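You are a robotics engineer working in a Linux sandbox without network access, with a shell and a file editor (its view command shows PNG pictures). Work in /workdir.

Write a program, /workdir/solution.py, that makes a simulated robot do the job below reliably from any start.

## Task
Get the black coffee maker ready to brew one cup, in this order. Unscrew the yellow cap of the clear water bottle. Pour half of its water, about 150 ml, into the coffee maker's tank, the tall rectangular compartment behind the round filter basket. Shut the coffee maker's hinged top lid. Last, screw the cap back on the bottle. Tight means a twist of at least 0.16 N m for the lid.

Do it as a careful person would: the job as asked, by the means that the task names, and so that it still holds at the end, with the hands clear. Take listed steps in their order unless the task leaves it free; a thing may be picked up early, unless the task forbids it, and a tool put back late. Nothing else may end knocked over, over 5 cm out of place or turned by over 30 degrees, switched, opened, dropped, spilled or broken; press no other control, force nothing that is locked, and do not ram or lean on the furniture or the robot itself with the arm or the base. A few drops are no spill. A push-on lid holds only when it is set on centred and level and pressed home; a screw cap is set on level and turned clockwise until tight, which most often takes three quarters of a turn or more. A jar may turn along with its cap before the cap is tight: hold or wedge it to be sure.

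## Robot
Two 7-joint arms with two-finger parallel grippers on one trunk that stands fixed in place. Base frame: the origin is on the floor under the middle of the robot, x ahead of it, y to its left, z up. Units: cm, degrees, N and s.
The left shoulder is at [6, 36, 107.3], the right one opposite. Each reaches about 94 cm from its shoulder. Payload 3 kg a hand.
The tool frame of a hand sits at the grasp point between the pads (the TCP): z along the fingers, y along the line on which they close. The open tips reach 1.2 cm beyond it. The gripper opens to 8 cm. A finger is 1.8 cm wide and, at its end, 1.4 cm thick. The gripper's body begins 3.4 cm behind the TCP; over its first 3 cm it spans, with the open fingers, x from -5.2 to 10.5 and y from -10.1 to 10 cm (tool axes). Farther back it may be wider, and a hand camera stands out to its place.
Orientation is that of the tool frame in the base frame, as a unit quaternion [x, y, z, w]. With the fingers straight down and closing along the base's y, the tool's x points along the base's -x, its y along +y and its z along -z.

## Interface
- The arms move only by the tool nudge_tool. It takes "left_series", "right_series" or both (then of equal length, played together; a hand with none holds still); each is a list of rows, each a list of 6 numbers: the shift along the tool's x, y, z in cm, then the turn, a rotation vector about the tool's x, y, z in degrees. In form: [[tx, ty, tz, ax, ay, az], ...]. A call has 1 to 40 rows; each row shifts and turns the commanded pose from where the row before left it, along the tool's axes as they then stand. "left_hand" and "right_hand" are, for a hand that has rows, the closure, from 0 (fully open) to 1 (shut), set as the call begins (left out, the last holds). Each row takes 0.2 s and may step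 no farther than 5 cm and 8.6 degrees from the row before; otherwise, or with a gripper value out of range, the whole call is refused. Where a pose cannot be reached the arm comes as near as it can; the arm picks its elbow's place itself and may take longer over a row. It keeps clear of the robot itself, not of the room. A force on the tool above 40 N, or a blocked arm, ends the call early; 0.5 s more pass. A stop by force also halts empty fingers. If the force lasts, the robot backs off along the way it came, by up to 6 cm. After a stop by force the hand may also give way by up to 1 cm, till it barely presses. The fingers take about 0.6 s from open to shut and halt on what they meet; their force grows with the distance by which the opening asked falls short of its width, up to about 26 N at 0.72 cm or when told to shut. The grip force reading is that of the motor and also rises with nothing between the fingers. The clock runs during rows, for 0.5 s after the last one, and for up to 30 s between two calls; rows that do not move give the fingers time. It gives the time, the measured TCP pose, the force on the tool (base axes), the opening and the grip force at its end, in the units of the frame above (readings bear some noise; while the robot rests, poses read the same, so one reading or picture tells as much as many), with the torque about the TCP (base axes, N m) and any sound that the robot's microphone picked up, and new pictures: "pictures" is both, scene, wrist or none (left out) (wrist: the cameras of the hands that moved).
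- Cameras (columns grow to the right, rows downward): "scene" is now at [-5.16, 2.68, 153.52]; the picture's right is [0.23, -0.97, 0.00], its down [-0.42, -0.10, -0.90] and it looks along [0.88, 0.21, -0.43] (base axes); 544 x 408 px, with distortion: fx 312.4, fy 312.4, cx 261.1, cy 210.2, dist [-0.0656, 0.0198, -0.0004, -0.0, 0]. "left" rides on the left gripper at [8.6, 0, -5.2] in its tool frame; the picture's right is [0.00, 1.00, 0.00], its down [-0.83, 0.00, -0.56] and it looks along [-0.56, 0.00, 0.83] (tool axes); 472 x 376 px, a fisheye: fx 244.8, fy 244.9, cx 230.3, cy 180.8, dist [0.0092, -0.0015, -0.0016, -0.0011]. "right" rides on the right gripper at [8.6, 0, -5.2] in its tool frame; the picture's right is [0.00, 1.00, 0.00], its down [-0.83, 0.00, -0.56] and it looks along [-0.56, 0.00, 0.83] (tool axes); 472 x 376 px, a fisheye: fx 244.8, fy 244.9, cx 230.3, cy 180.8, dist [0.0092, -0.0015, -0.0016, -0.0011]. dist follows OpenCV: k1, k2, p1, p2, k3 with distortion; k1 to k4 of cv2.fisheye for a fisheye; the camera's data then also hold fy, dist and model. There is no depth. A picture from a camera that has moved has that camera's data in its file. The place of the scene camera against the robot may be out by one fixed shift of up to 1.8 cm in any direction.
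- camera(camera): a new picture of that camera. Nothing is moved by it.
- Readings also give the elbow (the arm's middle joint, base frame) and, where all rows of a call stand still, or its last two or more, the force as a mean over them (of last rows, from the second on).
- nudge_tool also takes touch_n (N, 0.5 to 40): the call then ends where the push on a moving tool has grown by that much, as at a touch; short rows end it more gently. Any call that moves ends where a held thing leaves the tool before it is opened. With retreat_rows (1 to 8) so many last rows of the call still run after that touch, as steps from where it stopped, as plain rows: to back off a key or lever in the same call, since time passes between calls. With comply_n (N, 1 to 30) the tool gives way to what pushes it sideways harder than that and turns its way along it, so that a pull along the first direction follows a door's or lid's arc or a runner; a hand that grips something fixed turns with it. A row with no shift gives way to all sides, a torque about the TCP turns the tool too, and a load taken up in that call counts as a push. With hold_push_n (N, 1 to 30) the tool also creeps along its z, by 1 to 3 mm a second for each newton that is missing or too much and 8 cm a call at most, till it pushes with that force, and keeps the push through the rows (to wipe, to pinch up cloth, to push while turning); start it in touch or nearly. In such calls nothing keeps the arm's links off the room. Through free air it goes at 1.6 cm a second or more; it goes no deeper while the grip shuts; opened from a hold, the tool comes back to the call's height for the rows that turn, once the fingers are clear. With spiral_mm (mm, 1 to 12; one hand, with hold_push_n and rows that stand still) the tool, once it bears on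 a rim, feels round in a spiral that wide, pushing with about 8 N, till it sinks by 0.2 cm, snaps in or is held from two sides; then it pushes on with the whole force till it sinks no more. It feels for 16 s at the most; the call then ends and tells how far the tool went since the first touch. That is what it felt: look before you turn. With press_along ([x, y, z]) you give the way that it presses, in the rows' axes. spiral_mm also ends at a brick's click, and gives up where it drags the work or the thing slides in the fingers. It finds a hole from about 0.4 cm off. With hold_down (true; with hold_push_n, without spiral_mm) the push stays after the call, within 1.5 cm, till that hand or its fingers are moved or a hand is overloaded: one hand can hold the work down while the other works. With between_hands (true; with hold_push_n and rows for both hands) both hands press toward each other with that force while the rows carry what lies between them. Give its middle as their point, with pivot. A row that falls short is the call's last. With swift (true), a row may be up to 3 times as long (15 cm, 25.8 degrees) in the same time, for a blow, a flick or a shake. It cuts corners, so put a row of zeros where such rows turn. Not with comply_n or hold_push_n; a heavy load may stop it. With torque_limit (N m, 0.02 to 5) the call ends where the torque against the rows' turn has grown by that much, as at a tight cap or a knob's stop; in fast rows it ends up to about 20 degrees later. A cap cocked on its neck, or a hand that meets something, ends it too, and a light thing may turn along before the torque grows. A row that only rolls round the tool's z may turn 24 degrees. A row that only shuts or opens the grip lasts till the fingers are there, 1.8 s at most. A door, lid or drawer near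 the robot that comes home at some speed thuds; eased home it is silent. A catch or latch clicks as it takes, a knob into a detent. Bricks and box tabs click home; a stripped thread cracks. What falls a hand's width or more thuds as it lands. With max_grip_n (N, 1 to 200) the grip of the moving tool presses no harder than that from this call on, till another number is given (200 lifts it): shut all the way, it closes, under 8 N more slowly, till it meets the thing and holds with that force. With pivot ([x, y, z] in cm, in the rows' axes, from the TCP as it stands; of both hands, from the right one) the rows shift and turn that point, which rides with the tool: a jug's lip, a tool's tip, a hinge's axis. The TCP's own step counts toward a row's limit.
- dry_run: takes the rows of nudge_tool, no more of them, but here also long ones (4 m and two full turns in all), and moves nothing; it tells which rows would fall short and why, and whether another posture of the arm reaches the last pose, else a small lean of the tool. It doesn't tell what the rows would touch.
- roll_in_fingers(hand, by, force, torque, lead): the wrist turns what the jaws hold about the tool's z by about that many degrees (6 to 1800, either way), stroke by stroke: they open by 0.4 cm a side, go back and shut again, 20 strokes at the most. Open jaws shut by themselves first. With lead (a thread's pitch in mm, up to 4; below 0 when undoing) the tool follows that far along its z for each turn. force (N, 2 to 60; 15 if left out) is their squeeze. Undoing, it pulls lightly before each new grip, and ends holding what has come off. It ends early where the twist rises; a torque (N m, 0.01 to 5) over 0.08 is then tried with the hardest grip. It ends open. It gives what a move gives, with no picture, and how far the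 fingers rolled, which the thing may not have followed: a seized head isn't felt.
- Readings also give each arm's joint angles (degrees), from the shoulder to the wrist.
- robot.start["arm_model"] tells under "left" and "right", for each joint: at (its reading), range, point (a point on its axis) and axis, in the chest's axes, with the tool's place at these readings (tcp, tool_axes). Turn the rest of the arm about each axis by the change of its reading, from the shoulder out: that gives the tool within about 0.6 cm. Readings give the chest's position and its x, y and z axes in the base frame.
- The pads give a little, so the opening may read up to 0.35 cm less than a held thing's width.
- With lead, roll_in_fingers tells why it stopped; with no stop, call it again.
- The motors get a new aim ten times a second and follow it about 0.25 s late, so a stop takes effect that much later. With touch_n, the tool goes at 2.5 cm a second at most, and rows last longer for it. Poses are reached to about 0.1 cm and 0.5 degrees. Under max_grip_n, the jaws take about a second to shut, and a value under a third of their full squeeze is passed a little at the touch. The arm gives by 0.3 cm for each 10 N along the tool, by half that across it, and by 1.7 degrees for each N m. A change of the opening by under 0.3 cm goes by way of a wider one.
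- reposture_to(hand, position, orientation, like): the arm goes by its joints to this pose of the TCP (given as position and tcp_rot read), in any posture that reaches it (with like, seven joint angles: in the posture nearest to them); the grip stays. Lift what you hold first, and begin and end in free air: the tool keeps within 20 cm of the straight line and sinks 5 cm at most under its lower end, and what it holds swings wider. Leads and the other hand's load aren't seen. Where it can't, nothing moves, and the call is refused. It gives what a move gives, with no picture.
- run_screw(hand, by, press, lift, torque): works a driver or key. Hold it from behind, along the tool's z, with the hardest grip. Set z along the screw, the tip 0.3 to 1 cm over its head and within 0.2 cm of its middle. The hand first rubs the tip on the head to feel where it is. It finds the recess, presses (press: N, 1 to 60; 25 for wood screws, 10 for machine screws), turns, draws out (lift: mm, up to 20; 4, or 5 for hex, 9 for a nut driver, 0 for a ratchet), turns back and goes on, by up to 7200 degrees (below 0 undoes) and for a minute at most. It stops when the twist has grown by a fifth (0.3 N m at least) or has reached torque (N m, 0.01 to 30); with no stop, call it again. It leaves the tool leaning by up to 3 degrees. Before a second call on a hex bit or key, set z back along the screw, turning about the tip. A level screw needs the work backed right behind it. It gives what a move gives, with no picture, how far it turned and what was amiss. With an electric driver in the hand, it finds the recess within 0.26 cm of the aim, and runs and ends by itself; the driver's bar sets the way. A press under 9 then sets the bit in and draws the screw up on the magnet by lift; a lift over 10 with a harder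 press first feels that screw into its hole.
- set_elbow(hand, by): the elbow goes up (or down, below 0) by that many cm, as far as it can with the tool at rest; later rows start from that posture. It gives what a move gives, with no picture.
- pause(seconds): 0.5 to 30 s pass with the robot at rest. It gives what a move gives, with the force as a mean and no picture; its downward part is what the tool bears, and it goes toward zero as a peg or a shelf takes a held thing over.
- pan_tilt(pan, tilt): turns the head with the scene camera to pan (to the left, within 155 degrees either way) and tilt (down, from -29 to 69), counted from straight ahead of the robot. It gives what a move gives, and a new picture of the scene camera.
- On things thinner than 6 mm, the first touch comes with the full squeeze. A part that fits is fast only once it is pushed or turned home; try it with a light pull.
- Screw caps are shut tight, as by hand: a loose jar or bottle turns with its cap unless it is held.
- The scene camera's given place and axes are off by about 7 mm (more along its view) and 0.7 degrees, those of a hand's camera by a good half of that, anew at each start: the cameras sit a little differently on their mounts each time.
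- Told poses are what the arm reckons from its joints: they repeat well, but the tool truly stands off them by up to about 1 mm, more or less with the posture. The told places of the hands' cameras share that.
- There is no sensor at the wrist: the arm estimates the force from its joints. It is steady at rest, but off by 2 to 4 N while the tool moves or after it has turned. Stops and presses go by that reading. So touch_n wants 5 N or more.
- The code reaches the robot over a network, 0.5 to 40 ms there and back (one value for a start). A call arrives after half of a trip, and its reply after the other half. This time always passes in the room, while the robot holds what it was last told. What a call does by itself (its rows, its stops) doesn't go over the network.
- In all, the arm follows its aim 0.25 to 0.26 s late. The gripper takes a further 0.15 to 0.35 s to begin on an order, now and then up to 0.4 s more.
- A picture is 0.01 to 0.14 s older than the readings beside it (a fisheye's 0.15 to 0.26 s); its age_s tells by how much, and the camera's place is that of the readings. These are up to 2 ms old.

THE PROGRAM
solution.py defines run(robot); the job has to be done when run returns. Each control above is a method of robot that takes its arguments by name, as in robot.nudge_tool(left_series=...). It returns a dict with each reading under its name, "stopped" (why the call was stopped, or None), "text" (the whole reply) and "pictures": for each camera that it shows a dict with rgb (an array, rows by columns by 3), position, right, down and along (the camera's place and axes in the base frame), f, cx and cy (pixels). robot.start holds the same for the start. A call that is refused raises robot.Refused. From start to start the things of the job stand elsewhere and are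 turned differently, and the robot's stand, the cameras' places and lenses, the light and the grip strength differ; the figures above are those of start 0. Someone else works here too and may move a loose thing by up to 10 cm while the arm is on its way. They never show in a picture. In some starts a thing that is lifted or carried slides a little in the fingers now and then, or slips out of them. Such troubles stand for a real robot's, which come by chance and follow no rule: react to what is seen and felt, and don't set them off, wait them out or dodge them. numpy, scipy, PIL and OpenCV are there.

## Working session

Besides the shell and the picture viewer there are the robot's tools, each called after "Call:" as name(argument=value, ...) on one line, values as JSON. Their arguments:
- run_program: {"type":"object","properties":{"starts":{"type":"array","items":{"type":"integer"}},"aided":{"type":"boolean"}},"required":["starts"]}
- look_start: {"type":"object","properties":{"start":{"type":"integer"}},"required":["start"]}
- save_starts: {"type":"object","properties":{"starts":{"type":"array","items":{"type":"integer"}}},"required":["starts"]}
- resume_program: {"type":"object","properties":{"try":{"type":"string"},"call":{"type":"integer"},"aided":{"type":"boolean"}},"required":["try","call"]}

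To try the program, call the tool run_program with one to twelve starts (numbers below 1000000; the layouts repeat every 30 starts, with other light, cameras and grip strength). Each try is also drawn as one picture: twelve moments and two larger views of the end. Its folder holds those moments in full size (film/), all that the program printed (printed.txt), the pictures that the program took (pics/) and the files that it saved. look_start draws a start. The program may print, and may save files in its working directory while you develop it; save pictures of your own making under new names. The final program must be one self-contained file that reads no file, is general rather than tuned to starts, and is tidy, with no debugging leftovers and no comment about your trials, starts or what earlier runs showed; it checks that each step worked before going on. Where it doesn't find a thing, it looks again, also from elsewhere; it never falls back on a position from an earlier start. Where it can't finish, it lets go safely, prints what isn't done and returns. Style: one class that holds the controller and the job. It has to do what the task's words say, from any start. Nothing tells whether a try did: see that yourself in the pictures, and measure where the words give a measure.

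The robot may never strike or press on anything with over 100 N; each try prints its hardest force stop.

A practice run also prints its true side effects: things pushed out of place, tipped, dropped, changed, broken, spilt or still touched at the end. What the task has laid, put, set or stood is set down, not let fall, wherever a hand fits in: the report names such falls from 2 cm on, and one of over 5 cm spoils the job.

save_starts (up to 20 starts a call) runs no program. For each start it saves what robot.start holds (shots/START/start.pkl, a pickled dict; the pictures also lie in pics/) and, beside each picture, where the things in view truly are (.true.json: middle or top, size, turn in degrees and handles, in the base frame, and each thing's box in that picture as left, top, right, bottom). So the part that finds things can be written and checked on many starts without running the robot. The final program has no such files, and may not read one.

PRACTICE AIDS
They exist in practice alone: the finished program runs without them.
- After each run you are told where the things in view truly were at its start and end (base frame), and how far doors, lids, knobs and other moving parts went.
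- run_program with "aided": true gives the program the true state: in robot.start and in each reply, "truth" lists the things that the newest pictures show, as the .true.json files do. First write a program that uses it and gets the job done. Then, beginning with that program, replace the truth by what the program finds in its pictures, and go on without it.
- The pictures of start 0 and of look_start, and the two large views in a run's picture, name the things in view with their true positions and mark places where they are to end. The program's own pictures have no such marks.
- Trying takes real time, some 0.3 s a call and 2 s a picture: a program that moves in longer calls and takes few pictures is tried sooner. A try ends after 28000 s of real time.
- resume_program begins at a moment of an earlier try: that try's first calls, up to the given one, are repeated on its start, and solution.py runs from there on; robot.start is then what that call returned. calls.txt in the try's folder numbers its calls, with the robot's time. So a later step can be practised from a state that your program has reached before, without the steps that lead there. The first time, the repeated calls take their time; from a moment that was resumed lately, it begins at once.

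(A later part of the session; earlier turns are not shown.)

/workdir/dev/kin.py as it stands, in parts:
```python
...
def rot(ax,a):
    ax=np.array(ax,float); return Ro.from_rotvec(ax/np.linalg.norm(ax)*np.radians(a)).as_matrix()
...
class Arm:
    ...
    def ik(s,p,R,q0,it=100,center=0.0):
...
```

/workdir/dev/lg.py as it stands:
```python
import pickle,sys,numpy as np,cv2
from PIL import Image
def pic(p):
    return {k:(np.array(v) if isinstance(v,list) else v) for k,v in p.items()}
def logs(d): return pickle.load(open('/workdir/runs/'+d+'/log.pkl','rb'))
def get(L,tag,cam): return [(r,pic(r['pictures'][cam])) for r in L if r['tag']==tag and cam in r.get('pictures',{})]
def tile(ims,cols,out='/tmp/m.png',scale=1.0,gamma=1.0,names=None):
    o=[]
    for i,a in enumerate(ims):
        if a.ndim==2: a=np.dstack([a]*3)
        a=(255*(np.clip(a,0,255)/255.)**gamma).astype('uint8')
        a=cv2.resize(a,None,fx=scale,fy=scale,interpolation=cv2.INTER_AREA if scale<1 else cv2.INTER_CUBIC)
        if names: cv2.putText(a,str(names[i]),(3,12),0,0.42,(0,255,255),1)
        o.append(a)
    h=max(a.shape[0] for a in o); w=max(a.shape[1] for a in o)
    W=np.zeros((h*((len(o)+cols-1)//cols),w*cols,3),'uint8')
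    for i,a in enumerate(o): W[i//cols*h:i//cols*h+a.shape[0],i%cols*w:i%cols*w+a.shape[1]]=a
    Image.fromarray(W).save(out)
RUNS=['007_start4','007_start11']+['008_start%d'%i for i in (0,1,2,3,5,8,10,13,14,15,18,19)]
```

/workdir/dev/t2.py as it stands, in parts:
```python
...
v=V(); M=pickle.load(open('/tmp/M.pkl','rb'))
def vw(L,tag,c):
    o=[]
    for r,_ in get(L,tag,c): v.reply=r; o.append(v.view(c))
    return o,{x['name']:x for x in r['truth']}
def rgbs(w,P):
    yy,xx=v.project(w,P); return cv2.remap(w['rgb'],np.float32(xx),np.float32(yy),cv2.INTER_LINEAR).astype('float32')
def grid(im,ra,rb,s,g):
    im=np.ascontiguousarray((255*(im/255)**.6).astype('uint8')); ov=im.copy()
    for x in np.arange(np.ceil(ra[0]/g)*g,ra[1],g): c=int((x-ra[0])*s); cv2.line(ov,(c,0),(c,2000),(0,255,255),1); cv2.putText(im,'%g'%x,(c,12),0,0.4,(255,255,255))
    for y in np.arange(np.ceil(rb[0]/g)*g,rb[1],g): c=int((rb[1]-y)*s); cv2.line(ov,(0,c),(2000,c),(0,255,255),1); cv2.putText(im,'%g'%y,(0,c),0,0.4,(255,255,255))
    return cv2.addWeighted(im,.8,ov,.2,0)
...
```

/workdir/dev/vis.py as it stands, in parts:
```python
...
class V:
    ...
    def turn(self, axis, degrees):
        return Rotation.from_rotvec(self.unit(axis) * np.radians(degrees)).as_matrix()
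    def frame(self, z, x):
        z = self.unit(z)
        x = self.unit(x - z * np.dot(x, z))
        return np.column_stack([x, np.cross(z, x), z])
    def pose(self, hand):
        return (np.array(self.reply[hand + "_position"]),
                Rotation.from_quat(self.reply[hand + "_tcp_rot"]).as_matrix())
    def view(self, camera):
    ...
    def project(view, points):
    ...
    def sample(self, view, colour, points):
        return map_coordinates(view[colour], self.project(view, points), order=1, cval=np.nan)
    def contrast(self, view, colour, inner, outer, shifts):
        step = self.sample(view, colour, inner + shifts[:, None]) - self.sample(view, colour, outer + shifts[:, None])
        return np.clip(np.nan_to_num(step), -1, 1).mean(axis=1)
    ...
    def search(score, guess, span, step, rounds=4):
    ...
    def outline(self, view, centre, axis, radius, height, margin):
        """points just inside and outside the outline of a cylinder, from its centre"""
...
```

View /tmp/m.png

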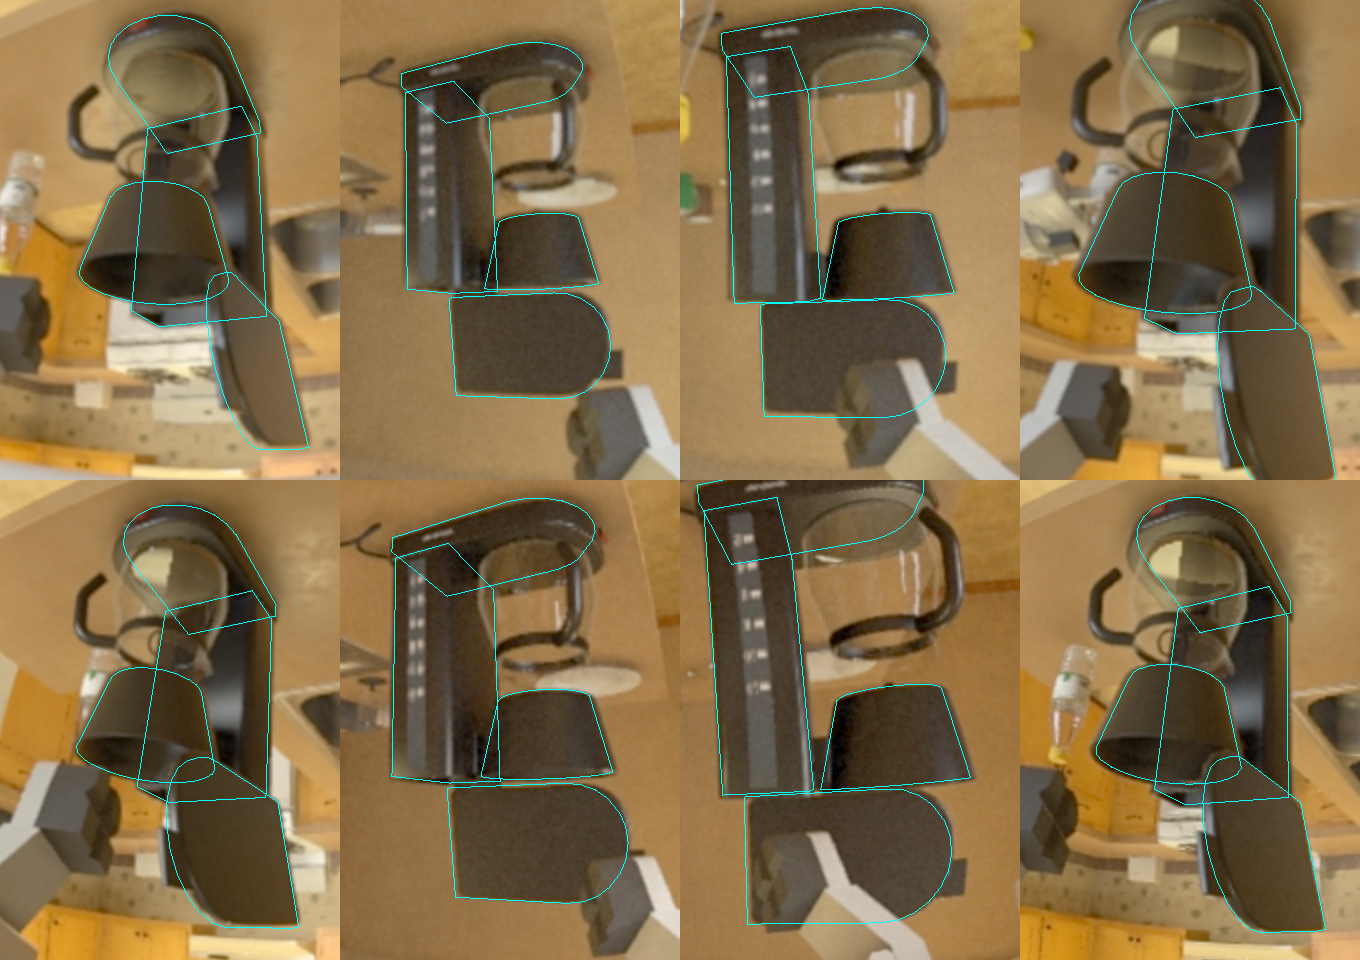

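```bash
cd /workdir/dev; cat >> vis.py <<'E'
    @staticmethod
    def disc(x, radius, z):
        angle = np.linspace(0, 2 * np.pi, 24, endpoint=False)
        return np.column_stack([x + radius * np.cos(angle), radius * np.sin(angle), np.full(24, z)])
    @staticmethod
    def box(xs, half_width, zs):
        return np.array(list(itertools.product(xs, (-half_width, half_width), zs)))
    def body_solids(self):
        return [np.vstack([self.disc(-3.9, 8.3, 0.1), self.disc(-3.9, 6.7, 2.2), self.box([12.1], 7.7, [0.1, 2.2])]),
                self.box([4.4, 11.8], 7.2, np.linspace(3, 30.2, 12)),
                np.vstack([self.disc(-3.9, 5.3, 21.8), self.disc(-3.9, 7.4, 30.2)])]
    def lid_solid(self, angle):
        lid = np.vstack([self.disc(-3.9, 7.6, 30.7), self.disc(-3.9, 7.6, 31.5), self.box([12.0], 7.6, [30.7, 31.5])])
        H=np.array([0,7.9,30.9])
        return (lid - H) @ self.turn(-X, angle).T + H
    def silhouette(self, view, solids, place):
        mask = np.zeros(view["black"].shape, np.uint8)
        for solid in solids:
            rows, columns = self.project(view, place[:3] + solid @ self.turn(Z, place[3]).T)
            cv2.fillConvexPoly(mask, cv2.convexHull(np.int32(np.column_stack([columns, rows]) * 16)), 1, shift=4)
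        return mask > 0
    def fit_machine(self, views, guess, span, turn=8):
        solids = self.body_solids()
        points = np.vstack(solids)[::2] * [0.9, 0.9, 0.94] + [0, 0, 0.9]
        rough, _ = self.search(lambda c: np.prod([np.nan_to_num(self.sample(v, "black", points + c[:, None])).mean(axis=1) for v in views], axis=0), guess, span, 2.5, rounds=2)
        scale = np.array([1, 1, 1, 5])
        areas = [self.silhouette(v, solids, np.r_[rough, 0]).sum() + 1 for v in views]
        def overlap(place):
            return np.mean([(2 * v["black"][self.silhouette(v, solids, place * scale)] - 1).sum() / area for v, area in zip(views, areas)])
        place, score = self.search(lambda c: [overlap(p) for p in c], np.r_[rough, 0], np.sign([*span, turn]), 1.0)
        return place * scale, score, rough
    def lid_angle(self, view, place):
        body = self.silhouette(view, self.body_solids(), place)
        angles = np.arange(0, 125, 5)
        return angles[np.argmax([(view["black"][self.silhouette(view, [self.lid_solid(a)], place) & ~body] - 0.35).sum() for a in angles])]
    def spot(self, view, colour, centres, radius, gap):
        """how much a round patch stands out from its surround"""
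        sight = centres - view["eye"]
        across = np.cross(sight, Z); across /= np.linalg.norm(across, axis=1)[:, None]
        up = np.cross(across, sight); up /= np.linalg.norm(up, axis=1)[:, None]
        angle = np.linspace(0, 2 * np.pi, 8, endpoint=False)[:, None, None]
        ring = np.cos(angle) * across + np.sin(angle) * up
        inner, outer = (np.nan_to_num(self.sample(view, colour, centres + r * ring)).mean(axis=0) for r in (radius, gap))
        return inner - outer
    def find_bottle(self, view, guess, span):
        def score(feet):
            cap = self.spot(view, "yellow", feet + 20.7 * Z, 0.9, 2.8)
            label = self.spot(view, "pale", feet + 9 * Z, 1.8, 5.5)
            return cap * np.clip(0.3 + 2 * label, 0, 1)
        return self.search(score, guess, span, 0.7, rounds=2)
E
cat > t4.py <<'E'
from t2 import *
import time
A=[]
for d in RUNS:
    L=logs(d); v.mount=M[d]; o=d[9:].ljust(3)
    wl=vw(L,'look','left')[0][-1]; wr=vw(L,'look','right')[0][-1]; W,T=vw(L,'above','right'); wa=W[0]; cm=np.array(T['coffee maker']['centre']+[0]); cm[2]=91.4
    b=np.array(T['water bottle']['centre']); b[2]=91.4
    t=time.time(); p,s,r=v.fit_machine([wl,wr],[70,5,88],[28,35,16]); o+=' %s %.2f t%.1f'%(p-cm,s,time.time()-t)
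    if d[9:] not in('2','5','15'):
        w=vw(L,'away','left')[0][0]; q,s,r=v.fit_machine([w],cm[:3]+[4,3,0],[12,12,0],0); o+=' | %s %.2f'%((q-cm)[:2],s)
        o+=' lid %d %d'%(v.lid_angle(w,q),v.lid_angle(vw(L,'lid3','left')[0][0],q))
    for w in (wr,wa,wl):
        f,s=v.find_bottle(w,p[:3]+[3,-25,0],[26,26,0]); o+=' | %s %.2f'%((f-b)[:2],s)
    print(o)
    for t in('pre','in'):
        w=vw(L,t,'right')[0][0]; F=v.frame(Z,w['eye']-b)
        ph,h=np.meshgrid(np.radians(np.arange(-70,70,.5)),np.arange(12.5,5,-.0125))
        A.append(rgbs(w,b+3.2*(np.cos(ph)[...,None]*F[:,0]+np.sin(ph)[...,None]*F[:,1])+h[...,None]*Z))
    w=vw(L,'pre','right')[0][0]; F=v.frame(Z,w['eye']-b); y,h=np.meshgrid(np.arange(-4,4,.0125),np.arange(12.5,5,-.0125)); A.append(rgbs(w,b+y[...,None]*F[:,1]+h[...,None]*Z))
tile([grid(np.mean(A[k::3],0),(-4,4),(5,12.5),80,1) for k in range(3)],3)
E
python3 t4.py
```

```text
4   [ 3.85  0.12 -0.15 -7.5 ] 0.62 t1.0 | [11.5  -3.62] 0.73 lid 90 80 | [-0.55 -0.03] 0.98 | [0.15 0.67] 0.97 | [ 0.5  -1.07] 0.87
11  [ 0.35  0.12 -0.03 -3.12] 0.73 t1.0 | [13.88 -4.  ] 0.63 lid 90 90 | [ 0.15 -0.08] 0.91 | [0.15 0.62] 1.00 | [ 15.2  -12.67] 0.15
0   [-0.15  0.5  -0.15 -1.25] 0.78 t1.0 | [16.25 -4.25] 0.79 lid 80 80 | [-0.55 -0.4 ] 1.00 | [-0.2  0.3] 0.99 | [-14.55   6.6 ] 0.07
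1   [ 3.85  0.5  -0.65 -6.25] 0.59 t1.0 | [16.25 -4.88] 0.73 lid 85 65 | [ 0.35 -0.3 ] 1.00 | [-0.35 -0.3 ] 0.98 | [ 1.4  -0.65] 0.84
2   [ 0.1   0.25  0.1  -1.25] 0.79 t1.0 | [-0.35 -0.4 ] 0.99 | [-0.7  -0.75] 0.99 | [-23.1    9.05] 0.06
3   [-0.03  0.12  0.22 -1.88] 0.78 t1.0 | [15.  -4.5] 0.80 lid 80 55 | [-1.42 -0.87] 0.98 | [-0.03  0.18] 0.97 | [-0.03 -0.53] 0.86
5   [ 0.1   0.25 -0.03 -3.12] 0.69 t1.0 | [-0.2  0.9] 1.00 | [-0.55 -1.2 ] 0.99 | [-0.9  0.2] 0.44
8   [-0.03  0.38 -0.28 -2.5 ] 0.69 t1.0 | [12.5  -3.62] 0.76 lid 85 80 | [-0.05  0.42] 1.00 | [0.04 0.69] 1.00 | [-0.22  0.07] 0.78
10  [ 0.35  0.5   0.22 -1.88] 0.78 t1.0 | [13.75 -3.75] 0.77 lid 85 80 | [-0.25 -0.75] 0.99 | [-0.6 -1.1] 1.00 | [ 5.7 -8.1] 0.03
13  [ 0.47  0.25 -0.4  -0.62] 0.80 t1.0 | [13.88 -3.5 ] 0.75 lid 80 50 | [0.88 0.85] 0.89 | [0.17 1.55] 0.96 | [  9.28 -10.7 ] 0.25
14  [-0.15  0.25  0.1  -1.25] 0.74 t1.0 | [14.88 -4.5 ] 0.71 lid 85 85 | [-1.2  -1.55] 0.99 | [-0.85 -1.2 ] 1.00 | [-16.95  16.65] 0.11
15  [-0.03  0.25  0.35 -3.12] 0.76 t1.0 | [-0.05 -0.38] 1.00 | [-0.58 -1.25] 1.00 | [-15.97  27.8 ] 0.11
18  [ 3.85  0.62 -0.4  -8.12] 0.54 t1.0 | [-0.88  0.38] 0.59 lid 95 50 | [-0.2   0.87] 1.00 | [0.15 0.87] 1.00 | [-0.55  0.52] 0.91
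19  [-0.15  0.62 -0.15 -2.5 ] 0.72 t1.0 | [16.25 -4.38] 0.80 lid 85 85 | [-0.35  0.03] 0.98 | [-0.7  -0.67] 1.00 | [-19.95  16.82] 0.10
```

View /tmp/m.png

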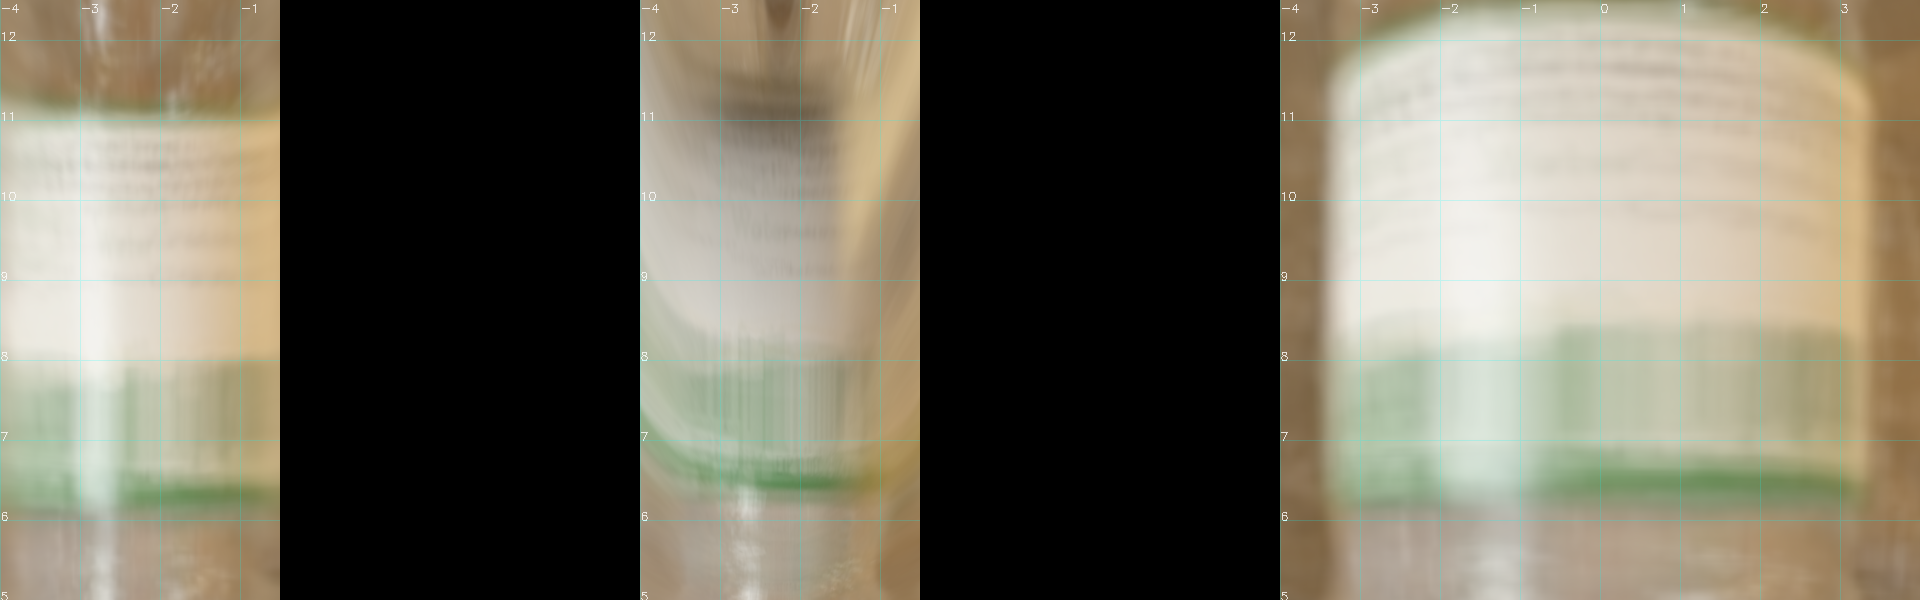

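```bash
cd /workdir/dev; cat >> vis.py <<'E'
    @staticmethod
    def search(score, guess, span, step, rounds=4):
        best, span, top = np.array(guess, float), np.array(span, float), -np.inf
        while rounds:
            ticks = [step * np.arange(-n, n + 1) for n in np.ceil(span / step)]
            trials = best + np.array(list(itertools.product(*ticks)))
            scores = np.concatenate([score(trials[i:i + 1000]) for i in range(0, len(trials), 1000)])
            if scores.max() <= top + 1e-4:
                step, rounds = step / 2, rounds - 1
            best, top = trials[scores >= scores.max() - 1e-6].mean(axis=0), max(top, scores.max())
            span = np.sign(span) * step
        return best, top
    def fit_machine(self, views, guess, span):
        solids = self.body_solids()
        middle = 15 * Z
        corners = (np.vstack(solids)[::2] - middle) @ self.turn(Z, guess[3]).T
        def enclosed(places):
            return np.sum([self.contrast(v, "black", middle + corners * [0.85, 0.85, 0.93], middle + corners * [1.4, 1.5, 1.2], places) for v in views], axis=0)
        rough = np.r_[self.search(enclosed, guess[:3], span[:3], 2.0, rounds=1)[0], guess[3]]
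        scale = np.array([1, 1, 1, 5])
        areas = [self.silhouette(v, solids, rough).sum() + 1 for v in views]
        def overlap(place):
            return np.mean([(2 * v["black"][self.silhouette(v, solids, place * scale)] - 1).sum() / area for v, area in zip(views, areas)])
        place, score = self.search(lambda c: [overlap(p) for p in c], rough / scale, np.sign(span), 1.0, rounds=3)
        return place * scale, score, rough
    def fit_cap(self, views, guess, axis, span, height=1.3, margin=0.15):
        rims = [self.outline(v, guess, axis, 1.55, height, margin) for v in views]
        return self.search(lambda c: np.mean([self.contrast(v, "yellow", *rim, c) for v, rim in zip(views, rims)], axis=0), guess, span, 0.2)
    def band_height(self, view, foot, axis):
        near, across, axis = self.frame(axis, view["eye"] - foot).T
        angle = np.radians(np.arange(-36, 37, 3))
        arc = foot + 3.2 * (np.outer(np.cos(angle), near) + np.outer(np.sin(angle), across))
        (h,), s = self.search(lambda h: self.contrast(view, "green", arc + 0.06 * axis, arc - 0.06 * axis, h * axis), [5.0], [3.5], 0.04, rounds=2)
        return h, s
E
cat > t4.py <<'E'
from t2 import *
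import time
A=[]
for d in RUNS:
    L=logs(d); v.mount=M[d]; o=d[9:].ljust(3)
    wl=vw(L,'look','left')[0][-1]; wr=vw(L,'look','right')[0][-1]; W,T=vw(L,'above','right'); wa=W[0]; cm=np.array(T['coffee maker']['centre']+[0]); cm[2]=91.4
    b=np.array(T['water bottle']['centre']); b[2]=91.4
    t=time.time(); p,s,r=v.fit_machine([wl,wr],[70,5,88,0],[28,35,16,1]); o+=' %s %.2f r%.0f'%(p-cm,s,np.linalg.norm(r-cm))
    if d[9:] not in('2','5','15'):
        w=vw(L,'away','left')[0][0]; q,s,r=v.fit_machine([w],cm+[4,3,0,0],[12,12,0,0]); o+=' | %s %.2f'%((q-cm)[:2],s)
        o+=' lid %d %d'%(v.lid_angle(w,q),v.lid_angle(vw(L,'lid3','left')[0][0],q))
    wp=vw(L,'pre','right')[0][0]; c=b+20.7*Z
    f,s=v.fit_cap([wa,wp],c+.5,Z,[2,2,2],1.8); o+=' | top %s %.2f'%(f-c,s)
    f,s=v.fit_cap([wp],c+[.5,.5,0],Z,[2,2,0],1.8); o+=' %s %.2f'%((f-c)[:2],s)
    if d[9:] not in('2','5','15'):
        W,T=vw(L,'neck','left'); u=-v.pose('left')[1][:,2]; c=np.array(T['water bottle']['centre'])+9.35*u
        f,s=v.fit_cap(W,c+.3,u,[1.5]*3,.4,.12); o+=' | ring %s %.2f'%(f-c,s)
    print(o)
for d in RUNS[:5]+RUNS[-2:]:
    L=logs(d); v.mount=M[d]; o=d[9:].ljust(3)
    W,T=vw(L,'grip','right'); b=np.array(T['water bottle']['centre']); b[2]=91.4; p,R=v.pose('right'); foot=R.T@(b-p); up=R.T@Z
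    for t in 'in grip lift work gauge0 pour0 pour1 pour2 gauge1 work2'.split():
        w=vw(L,t,'right')[0][0]; p,R=v.pose('right'); o+=' %s %.2f(%.1f)'%(t,*v.band_height(w,p+R@foot,R@up))
    print(o)
E
python3 t4.py
```

```text
4   [ 0.1   0.    0.35 -2.5 ] 0.71 r1 | [-0.25  0.  ] 0.63 lid 95 55 | top [-0.1  -0.07 -0.03] 0.44 [-0.1  -0.05] 0.30 | ring [-0.12 -0.1  -0.13] 0.49
11  [ 0.35  0.   -0.15 -2.5 ] 0.70 r1 | [-0.25  0.25] 0.58 lid 95 55 | top [ 0.12  0.1  -0.1 ] 0.51 [0.1 0.2] 0.36 | ring [ 0.02 -0.2  -0.2 ] 0.47
0   [-0.15  0.5  -0.15 -1.25] 0.76 r1 | [-0.75  0.5 ] 0.63 lid 95 50 | top [-0.08 -0.03 -0.22] 0.47 [0.08 0.2 ] 0.37 | ring [ 0.27  1.03 -0.4 ] 0.42
1   [ 0.35  0.5  -0.4  -1.25] 0.70 r2 | [-0.5   0.25] 0.63 lid 95 45 | top [ 0.  -0.2 -0.4] 0.53 [0.17 0.12] 0.43 | ring [-0.2  -0.12 -0.05] 0.51
2   [ 0.1   0.25  0.1  -1.25] 0.78 r1 | top [-0.05  0.02 -0.05] 0.51 [0.03 0.05] 0.37
3   [ 0.1   0.    0.35 -1.25] 0.75 r1 | [ 0.   -0.25] 0.67 lid 95 50 | top [ 0.    0.02 -0.1 ] 0.52 [0.1  0.07] 0.36 | ring [-0.    0.18 -0.05] 0.56
5   [ 0.1   0.25 -0.15 -2.5 ] 0.67 r1 | top [-0.03  0.02 -0.05] 0.51 [0.   0.05] 0.47
8   [-0.15  0.25 -0.15 -1.25] 0.66 r1 | [-0.5   0.25] 0.61 lid 95 55 | top [-0.2  -0.15 -0.22] 0.48 [-0.08  0.05] 0.42 | ring [-0.   -0.47 -0.2 ] 0.55
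10  [ 0.35  0.5   0.35 -1.25] 0.78 r2 | [-0.25  0.25] 0.70 lid 95 55 | top [ 0.05 -0.03 -0.12] 0.52 [0.1  0.08] 0.39 | ring [ 0.07  0.08 -0.17] 0.47
13  [ 0.6   0.25 -0.4   0.  ] 0.79 r1 | [-0.5  0.5] 0.67 lid 95 45 | top [-0.03 -0.05 -0.17] 0.46 [-0.02  0.15] 0.35 | ring [-0.02  0.05 -0.3 ] 0.64
14  [-0.15  0.25  0.1  -1.25] 0.74 r2 | [-0.5   0.25] 0.66 lid 95 55 | top [-0.15  0.07 -0.2 ] 0.45 [0.08 0.23] 0.39 | ring [ 0.07 -0.03 -0.15] 0.44
15  [ 0.1   0.25  0.35 -3.75] 0.74 r1 | top [ 0.02 -0.15  0.1 ] 0.56 [ 0.05 -0.25] 0.46
18  [ 0.35  0.5  -0.15 -3.75] 0.62 r2 | [-0.75  0.5 ] 0.56 lid 95 50 | top [ 0.02  0.   -0.2 ] 0.48 [0.12 0.17] 0.32 | ring [-0.4  -1.08 -0.15] 0.59
19  [-0.15  0.75 -0.15 -2.5 ] 0.72 r1 | [-0.5  0.5] 0.65 lid 95 50 | top [-0.1   0.   -0.17] 0.53 [-0.08  0.15] 0.37 | ring [ 0.12 -0.05 -0.15] 0.39
4   in 6.42(0.7) grip 6.38(0.7) lift 6.38(0.7) work 6.40(0.7) gauge0 6.38(0.7) pour0 6.38(0.7) pour1 6.40(0.7) pour2 6.46(0.7) gauge1 6.36(0.8) work2 6.36(0.8)
11  in 6.26(0.5) grip 6.28(0.5) lift 6.30(0.6) work 6.26(0.6) gauge0 6.28(0.6) pour0 6.16(0.8) pour1 6.26(0.9) pour2 6.28(0.8) gauge1 5.62(0.6) work2 5.66(0.6)
0   in 6.38(0.9) grip 6.36(0.9) lift 6.30(0.9) work 6.00(0.9) gauge0 5.32(0.9) pour0 5.26(0.6) pour1 5.26(0.6) pour2 5.28(0.6) gauge1 5.38(0.9) work2 6.00(0.9)
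1   in 6.22(0.9) grip 6.24(0.8) lift 6.28(0.8) work 6.20(0.8) gauge0 6.16(0.9) pour0 6.06(1.0) pour1 6.14(0.7) pour2 6.20(0.7) gauge1 6.16(0.9) work2 6.14(0.8)
2   in 6.44(1.0) grip 6.44(0.9) lift 6.48(0.9) work 6.44(0.7) gauge0 6.42(0.9) pour0 6.38(0.9) pour1 6.38(0.9) pour2 6.42(0.9) gauge1 6.42(0.9) work2 4.52(0.3)
18  in 6.18(0.9) grip 6.18(0.9) lift 6.16(0.9) work 6.14(0.9) gauge0 6.16(0.9) pour0 6.18(1.0) pour1 5.80(0.7) pour2 5.82(0.8) gauge1 5.60(0.9) work2 5.60(0.9)
19  in 6.52(0.9) grip 6.52(0.8) lift 6.50(0.8) work 6.48(0.7) gauge0 6.50(0.8) pour0 6.42(0.9) pour1 6.46(0.7) pour2 6.40(0.7) gauge1 6.50(0.8) work2 6.50(0.7)
```

```bash
cd /workdir/dev; cat >> vis.py <<'E'
    def water_line(self, view, foot, axis):
        band, _ = self.band_height(view, foot, axis)
        near, across, axis = self.frame(axis, view["eye"] - foot).T
        angle = np.radians(np.arange(-50, 51, 2))
        wall = 3.2 * (np.outer(np.cos(angle), near) + np.outer(np.sin(angle), across))
        levels = np.arange(3.5, 8, 0.03)
        heights = levels[:, None] - wall[:, 2] / axis[2]
        line = foot + wall + heights[..., None] * axis
        step = self.sample(view, "pale", line - 0.07 * axis) - self.sample(view, "pale", line + 0.07 * axis)
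        bare = heights < band - 0.12
        scores = (np.clip(np.nan_to_num(step), -0.3, 0.3) * bare).sum(axis=1) / (bare.sum(axis=1) + 6)
        self.dbg=(levels+6.15-band,scores,line[scores.argmax()])
        return levels[scores.argmax()] + 6.15 - band, scores.max()
E
cat > t5.py <<'E'
from t2 import *
ims=[];n=[]
for d in RUNS:
    if d[9:] in('2','5','15'): continue
    L=logs(d); v.mount=M[d]; o=d[9:].ljust(3)
    W,T=vw(L,'grip','right'); b=np.array(T['water bottle']['centre']); b[2]=91.4; p,R=v.pose('right'); foot=R.T@(b-p); up=R.T@Z
    for t in 'work gauge0 pour0 gauge1 work2'.split():
        w=vw(L,t,'right')[0][0]; p,R=v.pose('right'); h,s=v.water_line(w,p+R@foot,R@up); o+=' %s %.2f(%.2f/%.2f)'%(t,h,s,v.dbg[1][abs(v.dbg[0]-h)>.3].max())
    vw(L,'pour2','right'); o+=' tilt %.1f'%np.degrees(np.arccos(v.pose('right')[1][2]@up))
    im=w['rgb'].copy()
    for y,x in np.array(v.project(w,v.dbg[2][::3])).T: cv2.circle(im,(int(x+.5),int(y+.5)),1,(255,0,0),-1)
    ims.append(im[120:300,80:390][::-1,::-1]); n.append(d[9:])
    print(o)
tile(ims,4,names=n,scale=1.3)
E
python3 t5.py
```

```text
4   work 3.79(0.04/0.03) gauge0 3.99(0.05/0.04) pour0 7.41(0.04/0.03) gauge1 3.98(0.05/0.05) work2 6.26(0.17/0.04) tilt 90.2
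11  work 4.08(0.05/0.05) gauge0 3.94(0.08/0.06) pour0 7.60(0.05/0.03) gauge1 6.04(0.14/0.08) work2 6.06(0.19/0.05) tilt 90.4
0   work 4.43(0.07/0.04) gauge0 4.96(0.07/0.06) pour0 8.56(0.06/0.04) gauge1 4.93(0.07/0.07) work2 5.84(0.22/0.05) tilt 90.5
1   work 4.35(0.07/0.06) gauge0 3.79(0.05/0.05) pour0 7.46(0.07/0.04) gauge1 6.01(0.13/0.05) work2 6.09(0.13/0.06) tilt 90.5
3   work 6.55(0.09/0.08) gauge0 6.00(0.08/0.08) pour0 7.33(0.06/0.03) gauge1 6.02(0.18/0.07) work2 5.86(0.15/0.08) tilt 90.4
8   work 6.54(0.13/0.06) gauge0 6.04(0.19/0.06) pour0 7.39(0.04/0.03) gauge1 6.03(0.13/0.06) work2 6.56(0.11/0.05) tilt 90.1
10  work 4.69(0.07/0.05) gauge0 4.01(0.11/0.05) pour0 7.79(0.05/0.04) gauge1 3.99(0.09/0.06) work2 6.19(0.18/0.07) tilt 90.5
13  work 6.54(0.11/0.07) gauge0 6.01(0.07/0.07) pour0 7.33(0.05/0.04) gauge1 6.05(0.11/0.07) work2 6.56(0.10/0.05) tilt 90.0
14  work 6.56(0.06/0.06) gauge0 4.40(0.05/0.05) pour0 7.38(0.04/0.04) gauge1 6.02(0.17/0.05) work2 5.98(0.21/0.12) tilt 90.4
18  work 4.71(0.04/0.03) gauge0 3.58(0.08/0.05) pour0 7.94(0.04/0.04) gauge1 4.95(0.04/0.03) work2 4.08(0.08/0.04) tilt 90.2
19  work 6.50(0.07/0.06) gauge0 6.03(0.08/0.06) pour0 7.67(0.04/0.03) gauge1 3.90(0.05/0.05) work2 6.24(0.14/0.06) tilt 89.9
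```

View /tmp/m.png

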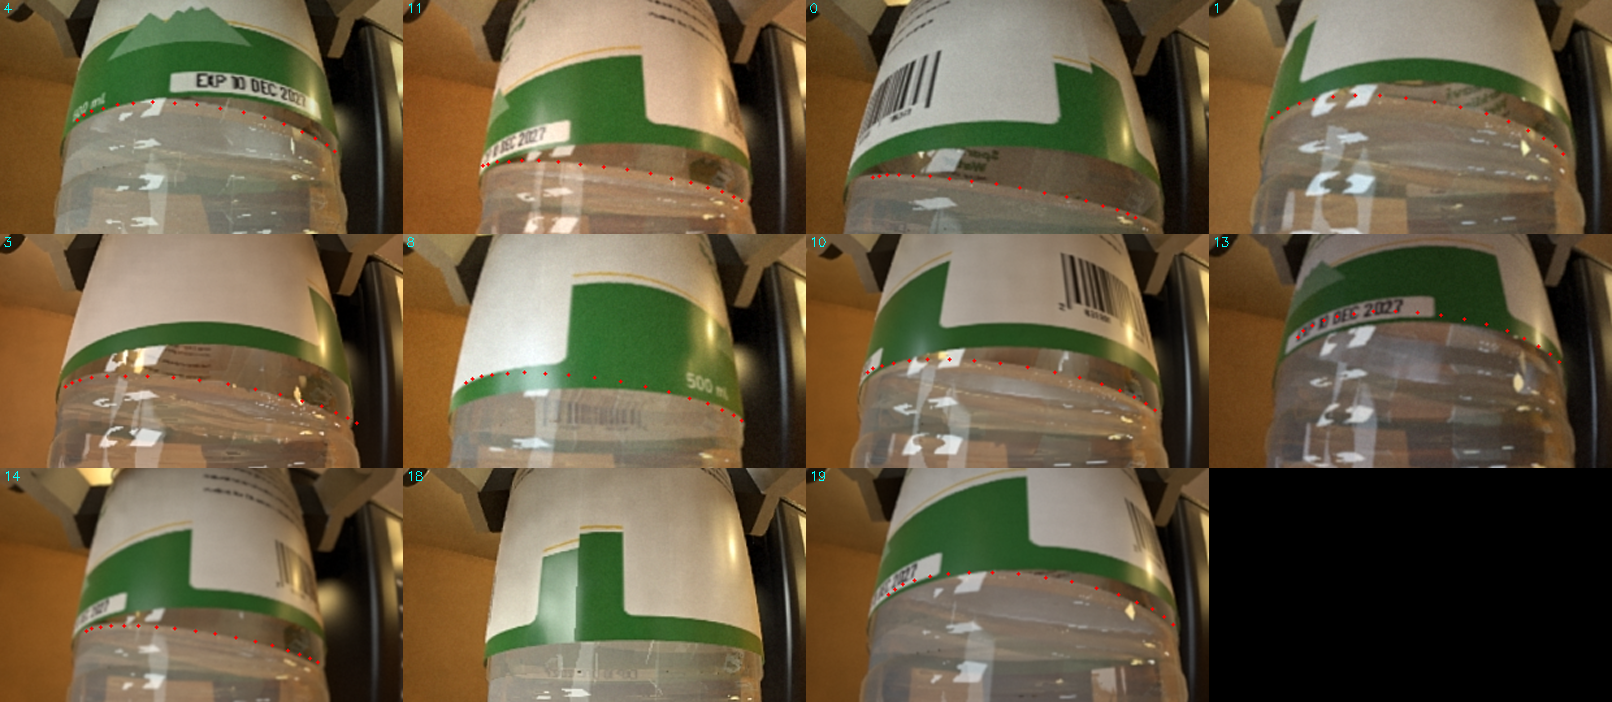

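```bash
cd /workdir/dev; cat > t6.py <<'E'
from t2 import *
for d in RUNS:
    L=logs(d); v.mount=M[d]; o=d[9:].ljust(3)
    r=get(L,'lid2','left')[-1][0]; o+=' lidtouch %.2f'%(r['left_position'][2]-91.4)
    if d[9:] in('0','8','18','19','2','5','15'):
        W,T=vw(L,'end','right'); b=np.array(T['water bottle']['centre']); b[2]=91.4; c=b+19.83*Z
        for w in W[-2:]:
            f,s=v.fit_cap([w],c+[2,1,0],Z,[12,12,0],.4,.12); o+=' | %s %.2f'%((f-c)[:2],s)
            f,s=v.fit_cap([w],c+[9,0,0],Z,[5,12,0],.4,.12); o+=' none %.2f'%s
        o+=' tilt %d'%T['water bottle']['tilt']
    print(o)
L=logs('008_start2'); print(L[17]['text'].split('head pan')[1], [k for k in L[17] if not k.startswith(('left_','right_'))])
E
python3 t6.py; cat > k3.py <<'E'
from kin import *
np.set_printoptions(suppress=True,linewidth=200)
l=Arm('left'); r=Arm('right'); Z=np.array([0,0,1.]); print(l.rg.T)
def side(yaw,pitch):
    z=[np.cos(np.radians(yaw))*np.cos(np.radians(pitch)),np.sin(np.radians(yaw))*np.cos(np.radians(pitch)),-np.sin(np.radians(pitch))]
    return frame(z,[0,0,-1])
for cm in [(75.9,2),(75.9,7),(75.9,12),(65.9,2)]:
    cm=np.array([*cm,91.4]); w=cm+[-12.5,-20.5,0]; d=np.array([6,36,91.4])-w; D=np.linalg.norm(d); d/=D; o='%s %.1f'%(cm[:2],D)
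    def t(a): return rot(np.cross(Z,d),a)@Z
    for n,p,a in [('wait',w+29.5*t(10),10),('mid',w+14*t(5),5),('look0',w+7*Z,0),('look4',w+7*t(4),4),('down',w+2.2*Z,0)]:
        q,e=l.ik(p,frame(-t(a),[-1,-1,0]),[45,40,0,70,0,65,90]); o+=' %s q4 %.0f e%.1f'%(n,q[3],e)
    dd=rot(Z,100)@[1,0,0]
    for a in (45,78,94):
        R=rot(np.cross(Z,dd),a)@side(np.interp(a,[0,75],[55,38]),10); p=cm+[8.6,-4,35.3]-dd*np.interp(a,[0,45,73],[14,8,0])-9.8*rot(np.cross(Z,dd),a)@Z
        q,e=r.ik(p,R,[0,40,20,60,80,40,-170],center=.05); o+='\n   pour%d %s e%.1f'%(a,q.round(),e)
    print(o)
E
python3 k3.py; grep -h "^24 go" ../runs/008_start{1,19,10}/printed.txt | sed 's/F \[.*gap//'; grep -hE "^(28|29|30) go" ../runs/008_start15/printed.txt | sed 's/F \[.*gap//'
```

```text
4   lidtouch 33.40
11  lidtouch 33.46
0   lidtouch 33.42 | [-0.2  -0.15] 0.26 none 0.10 | [-0.35 -0.4 ] 0.42 none 0.12 tilt 0
1   lidtouch 33.41
2   lidtouch 33.39 | [-0.2 -0.2] 0.20 none 0.12 | [-0.07  0.3 ] 0.42 none 0.02 tilt 0
3   lidtouch 33.42
5   lidtouch 33.41 | [ 0.   -0.35] 0.27 none 0.04 | [-0.1   0.05] 0.35 none 0.02 tilt 0
8   lidtouch 33.38 | [-0.12 -0.2 ] 0.35 none 0.13 | [-0.48 -0.45] 0.47 none 0.04 tilt 0
10  lidtouch 33.44
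13  lidtouch 33.37
14  lidtouch 33.42
15  lidtouch 33.34 | [-0.25 -0.6 ] 0.35 none 0.13 | [0.35 0.4 ] 0.48 none 0.03 tilt 0
18  lidtouch 33.38 | [-0.02 -0.13] 0.29 none 0.04 | [-0.08 -0.2 ] 0.51 none 0.03 tilt 0
19  lidtouch 33.43 | [-0.17 -0.3 ] 0.13 none 0.10 | [-0.3  0.3] 0.36 none 0.21 tilt 0
, tilt: [-4.9, 30.0] ['stopped', 'text', 'time_s', 'left hand out of reach, approached as far as the arm can', "left joints allow a turn about the tool's z of", 'chest position', 'chest axes', 'head pan, tilt', 'truth', 'pictures', 'tag', 'n']
[[-164.  -99. -164.    6. -164.  -33. -209.]
 [ 164.   99.  164.  174.  164.  179.  119.]]
[75.9  2. ] 79.2 wait q4 56 e0.0 mid q4 56 e0.0 look0 q4 42 e0.0 look4 q4 58 e0.0 down q4 48 e0.0
   pour45 [ 18.  30.  -5.  79.  48.  19. -95.] e0.0
   pour78 [ 53.  38. -48.  77.  28.  16. -82.] e0.0
   pour94 [ 58.  43. -59.  74.  22.  20. -84.] e0.0
[75.9  7. ] 75.8 wait q4 71 e0.0 mid q4 72 e0.0 look0 q4 65 e0.0 look4 q4 74 e0.0 down q4 68 e0.0
   pour45 [ 25.  33. -10.  76.  46.  18. -89.] e0.0
   pour78 [ 55.  44. -52.  70.  28.  20. -76.] e0.0
   pour94 [ 59.  48. -61.  66.  22.  25. -79.] e0.0
[75.9 12. ] 72.6 wait q4 82 e0.0 mid q4 83 e0.0 look0 q4 78 e0.0 look4 q4 85 e0.0 down q4 81 e0.0
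   pour45 [ 31.  37. -15.  71.  44.  18. -82.] e0.0
   pour78 [ 56.  50. -54.  61.  28.  25. -70.] e0.0
   pour94 [ 57.  54. -62.  55.  22.  31. -73.] e0.0
[65.9  2. ] 72.2 wait q4 83 e0.0 mid q4 85 e0.0 look0 q4 79 e0.0 look4 q4 86 e0.0 down q4 82 e0.0
   pour45 [   9.   12.   10.  105.   54.    9. -103.] e0.0
   pour78 [ 82.  27. -69. 103.  28.   8. -83.] e0.0
   pour94 [ 88.  36. -80. 101.  26.  13. -88.] e0.0
24 go err 0.11 0.58 t 84.9 right [81.04, -1.52, 126.41]  6.15 30.1 q [62.7, 35.5, -50.6, 77.8, -7.9, 20.7, -56.2] stop None
24 go err 0.13 0.20 t 102.2 right [80.76, -1.63, 126.5]  6.24 38.9 q [60.8, 33.5, -47.4, 78.2, -14.2, 21.5, -51.6] stop None
24 go err 0.14 0.42 t 86.5 right [75.79, -6.67, 126.53]  6.35 25.0 q [62.2, 16.7, -44.5, 95.5, -41.4, 18.8, -35.9] stop None
30 go err 18.27 93.49 t 127.0 right [86.31, -11.82, 109.0]  6.16 38.9 q [-5.9, 44.1, 22.2, 73.4, 82.4, 48.0, -114.2] stop None
```

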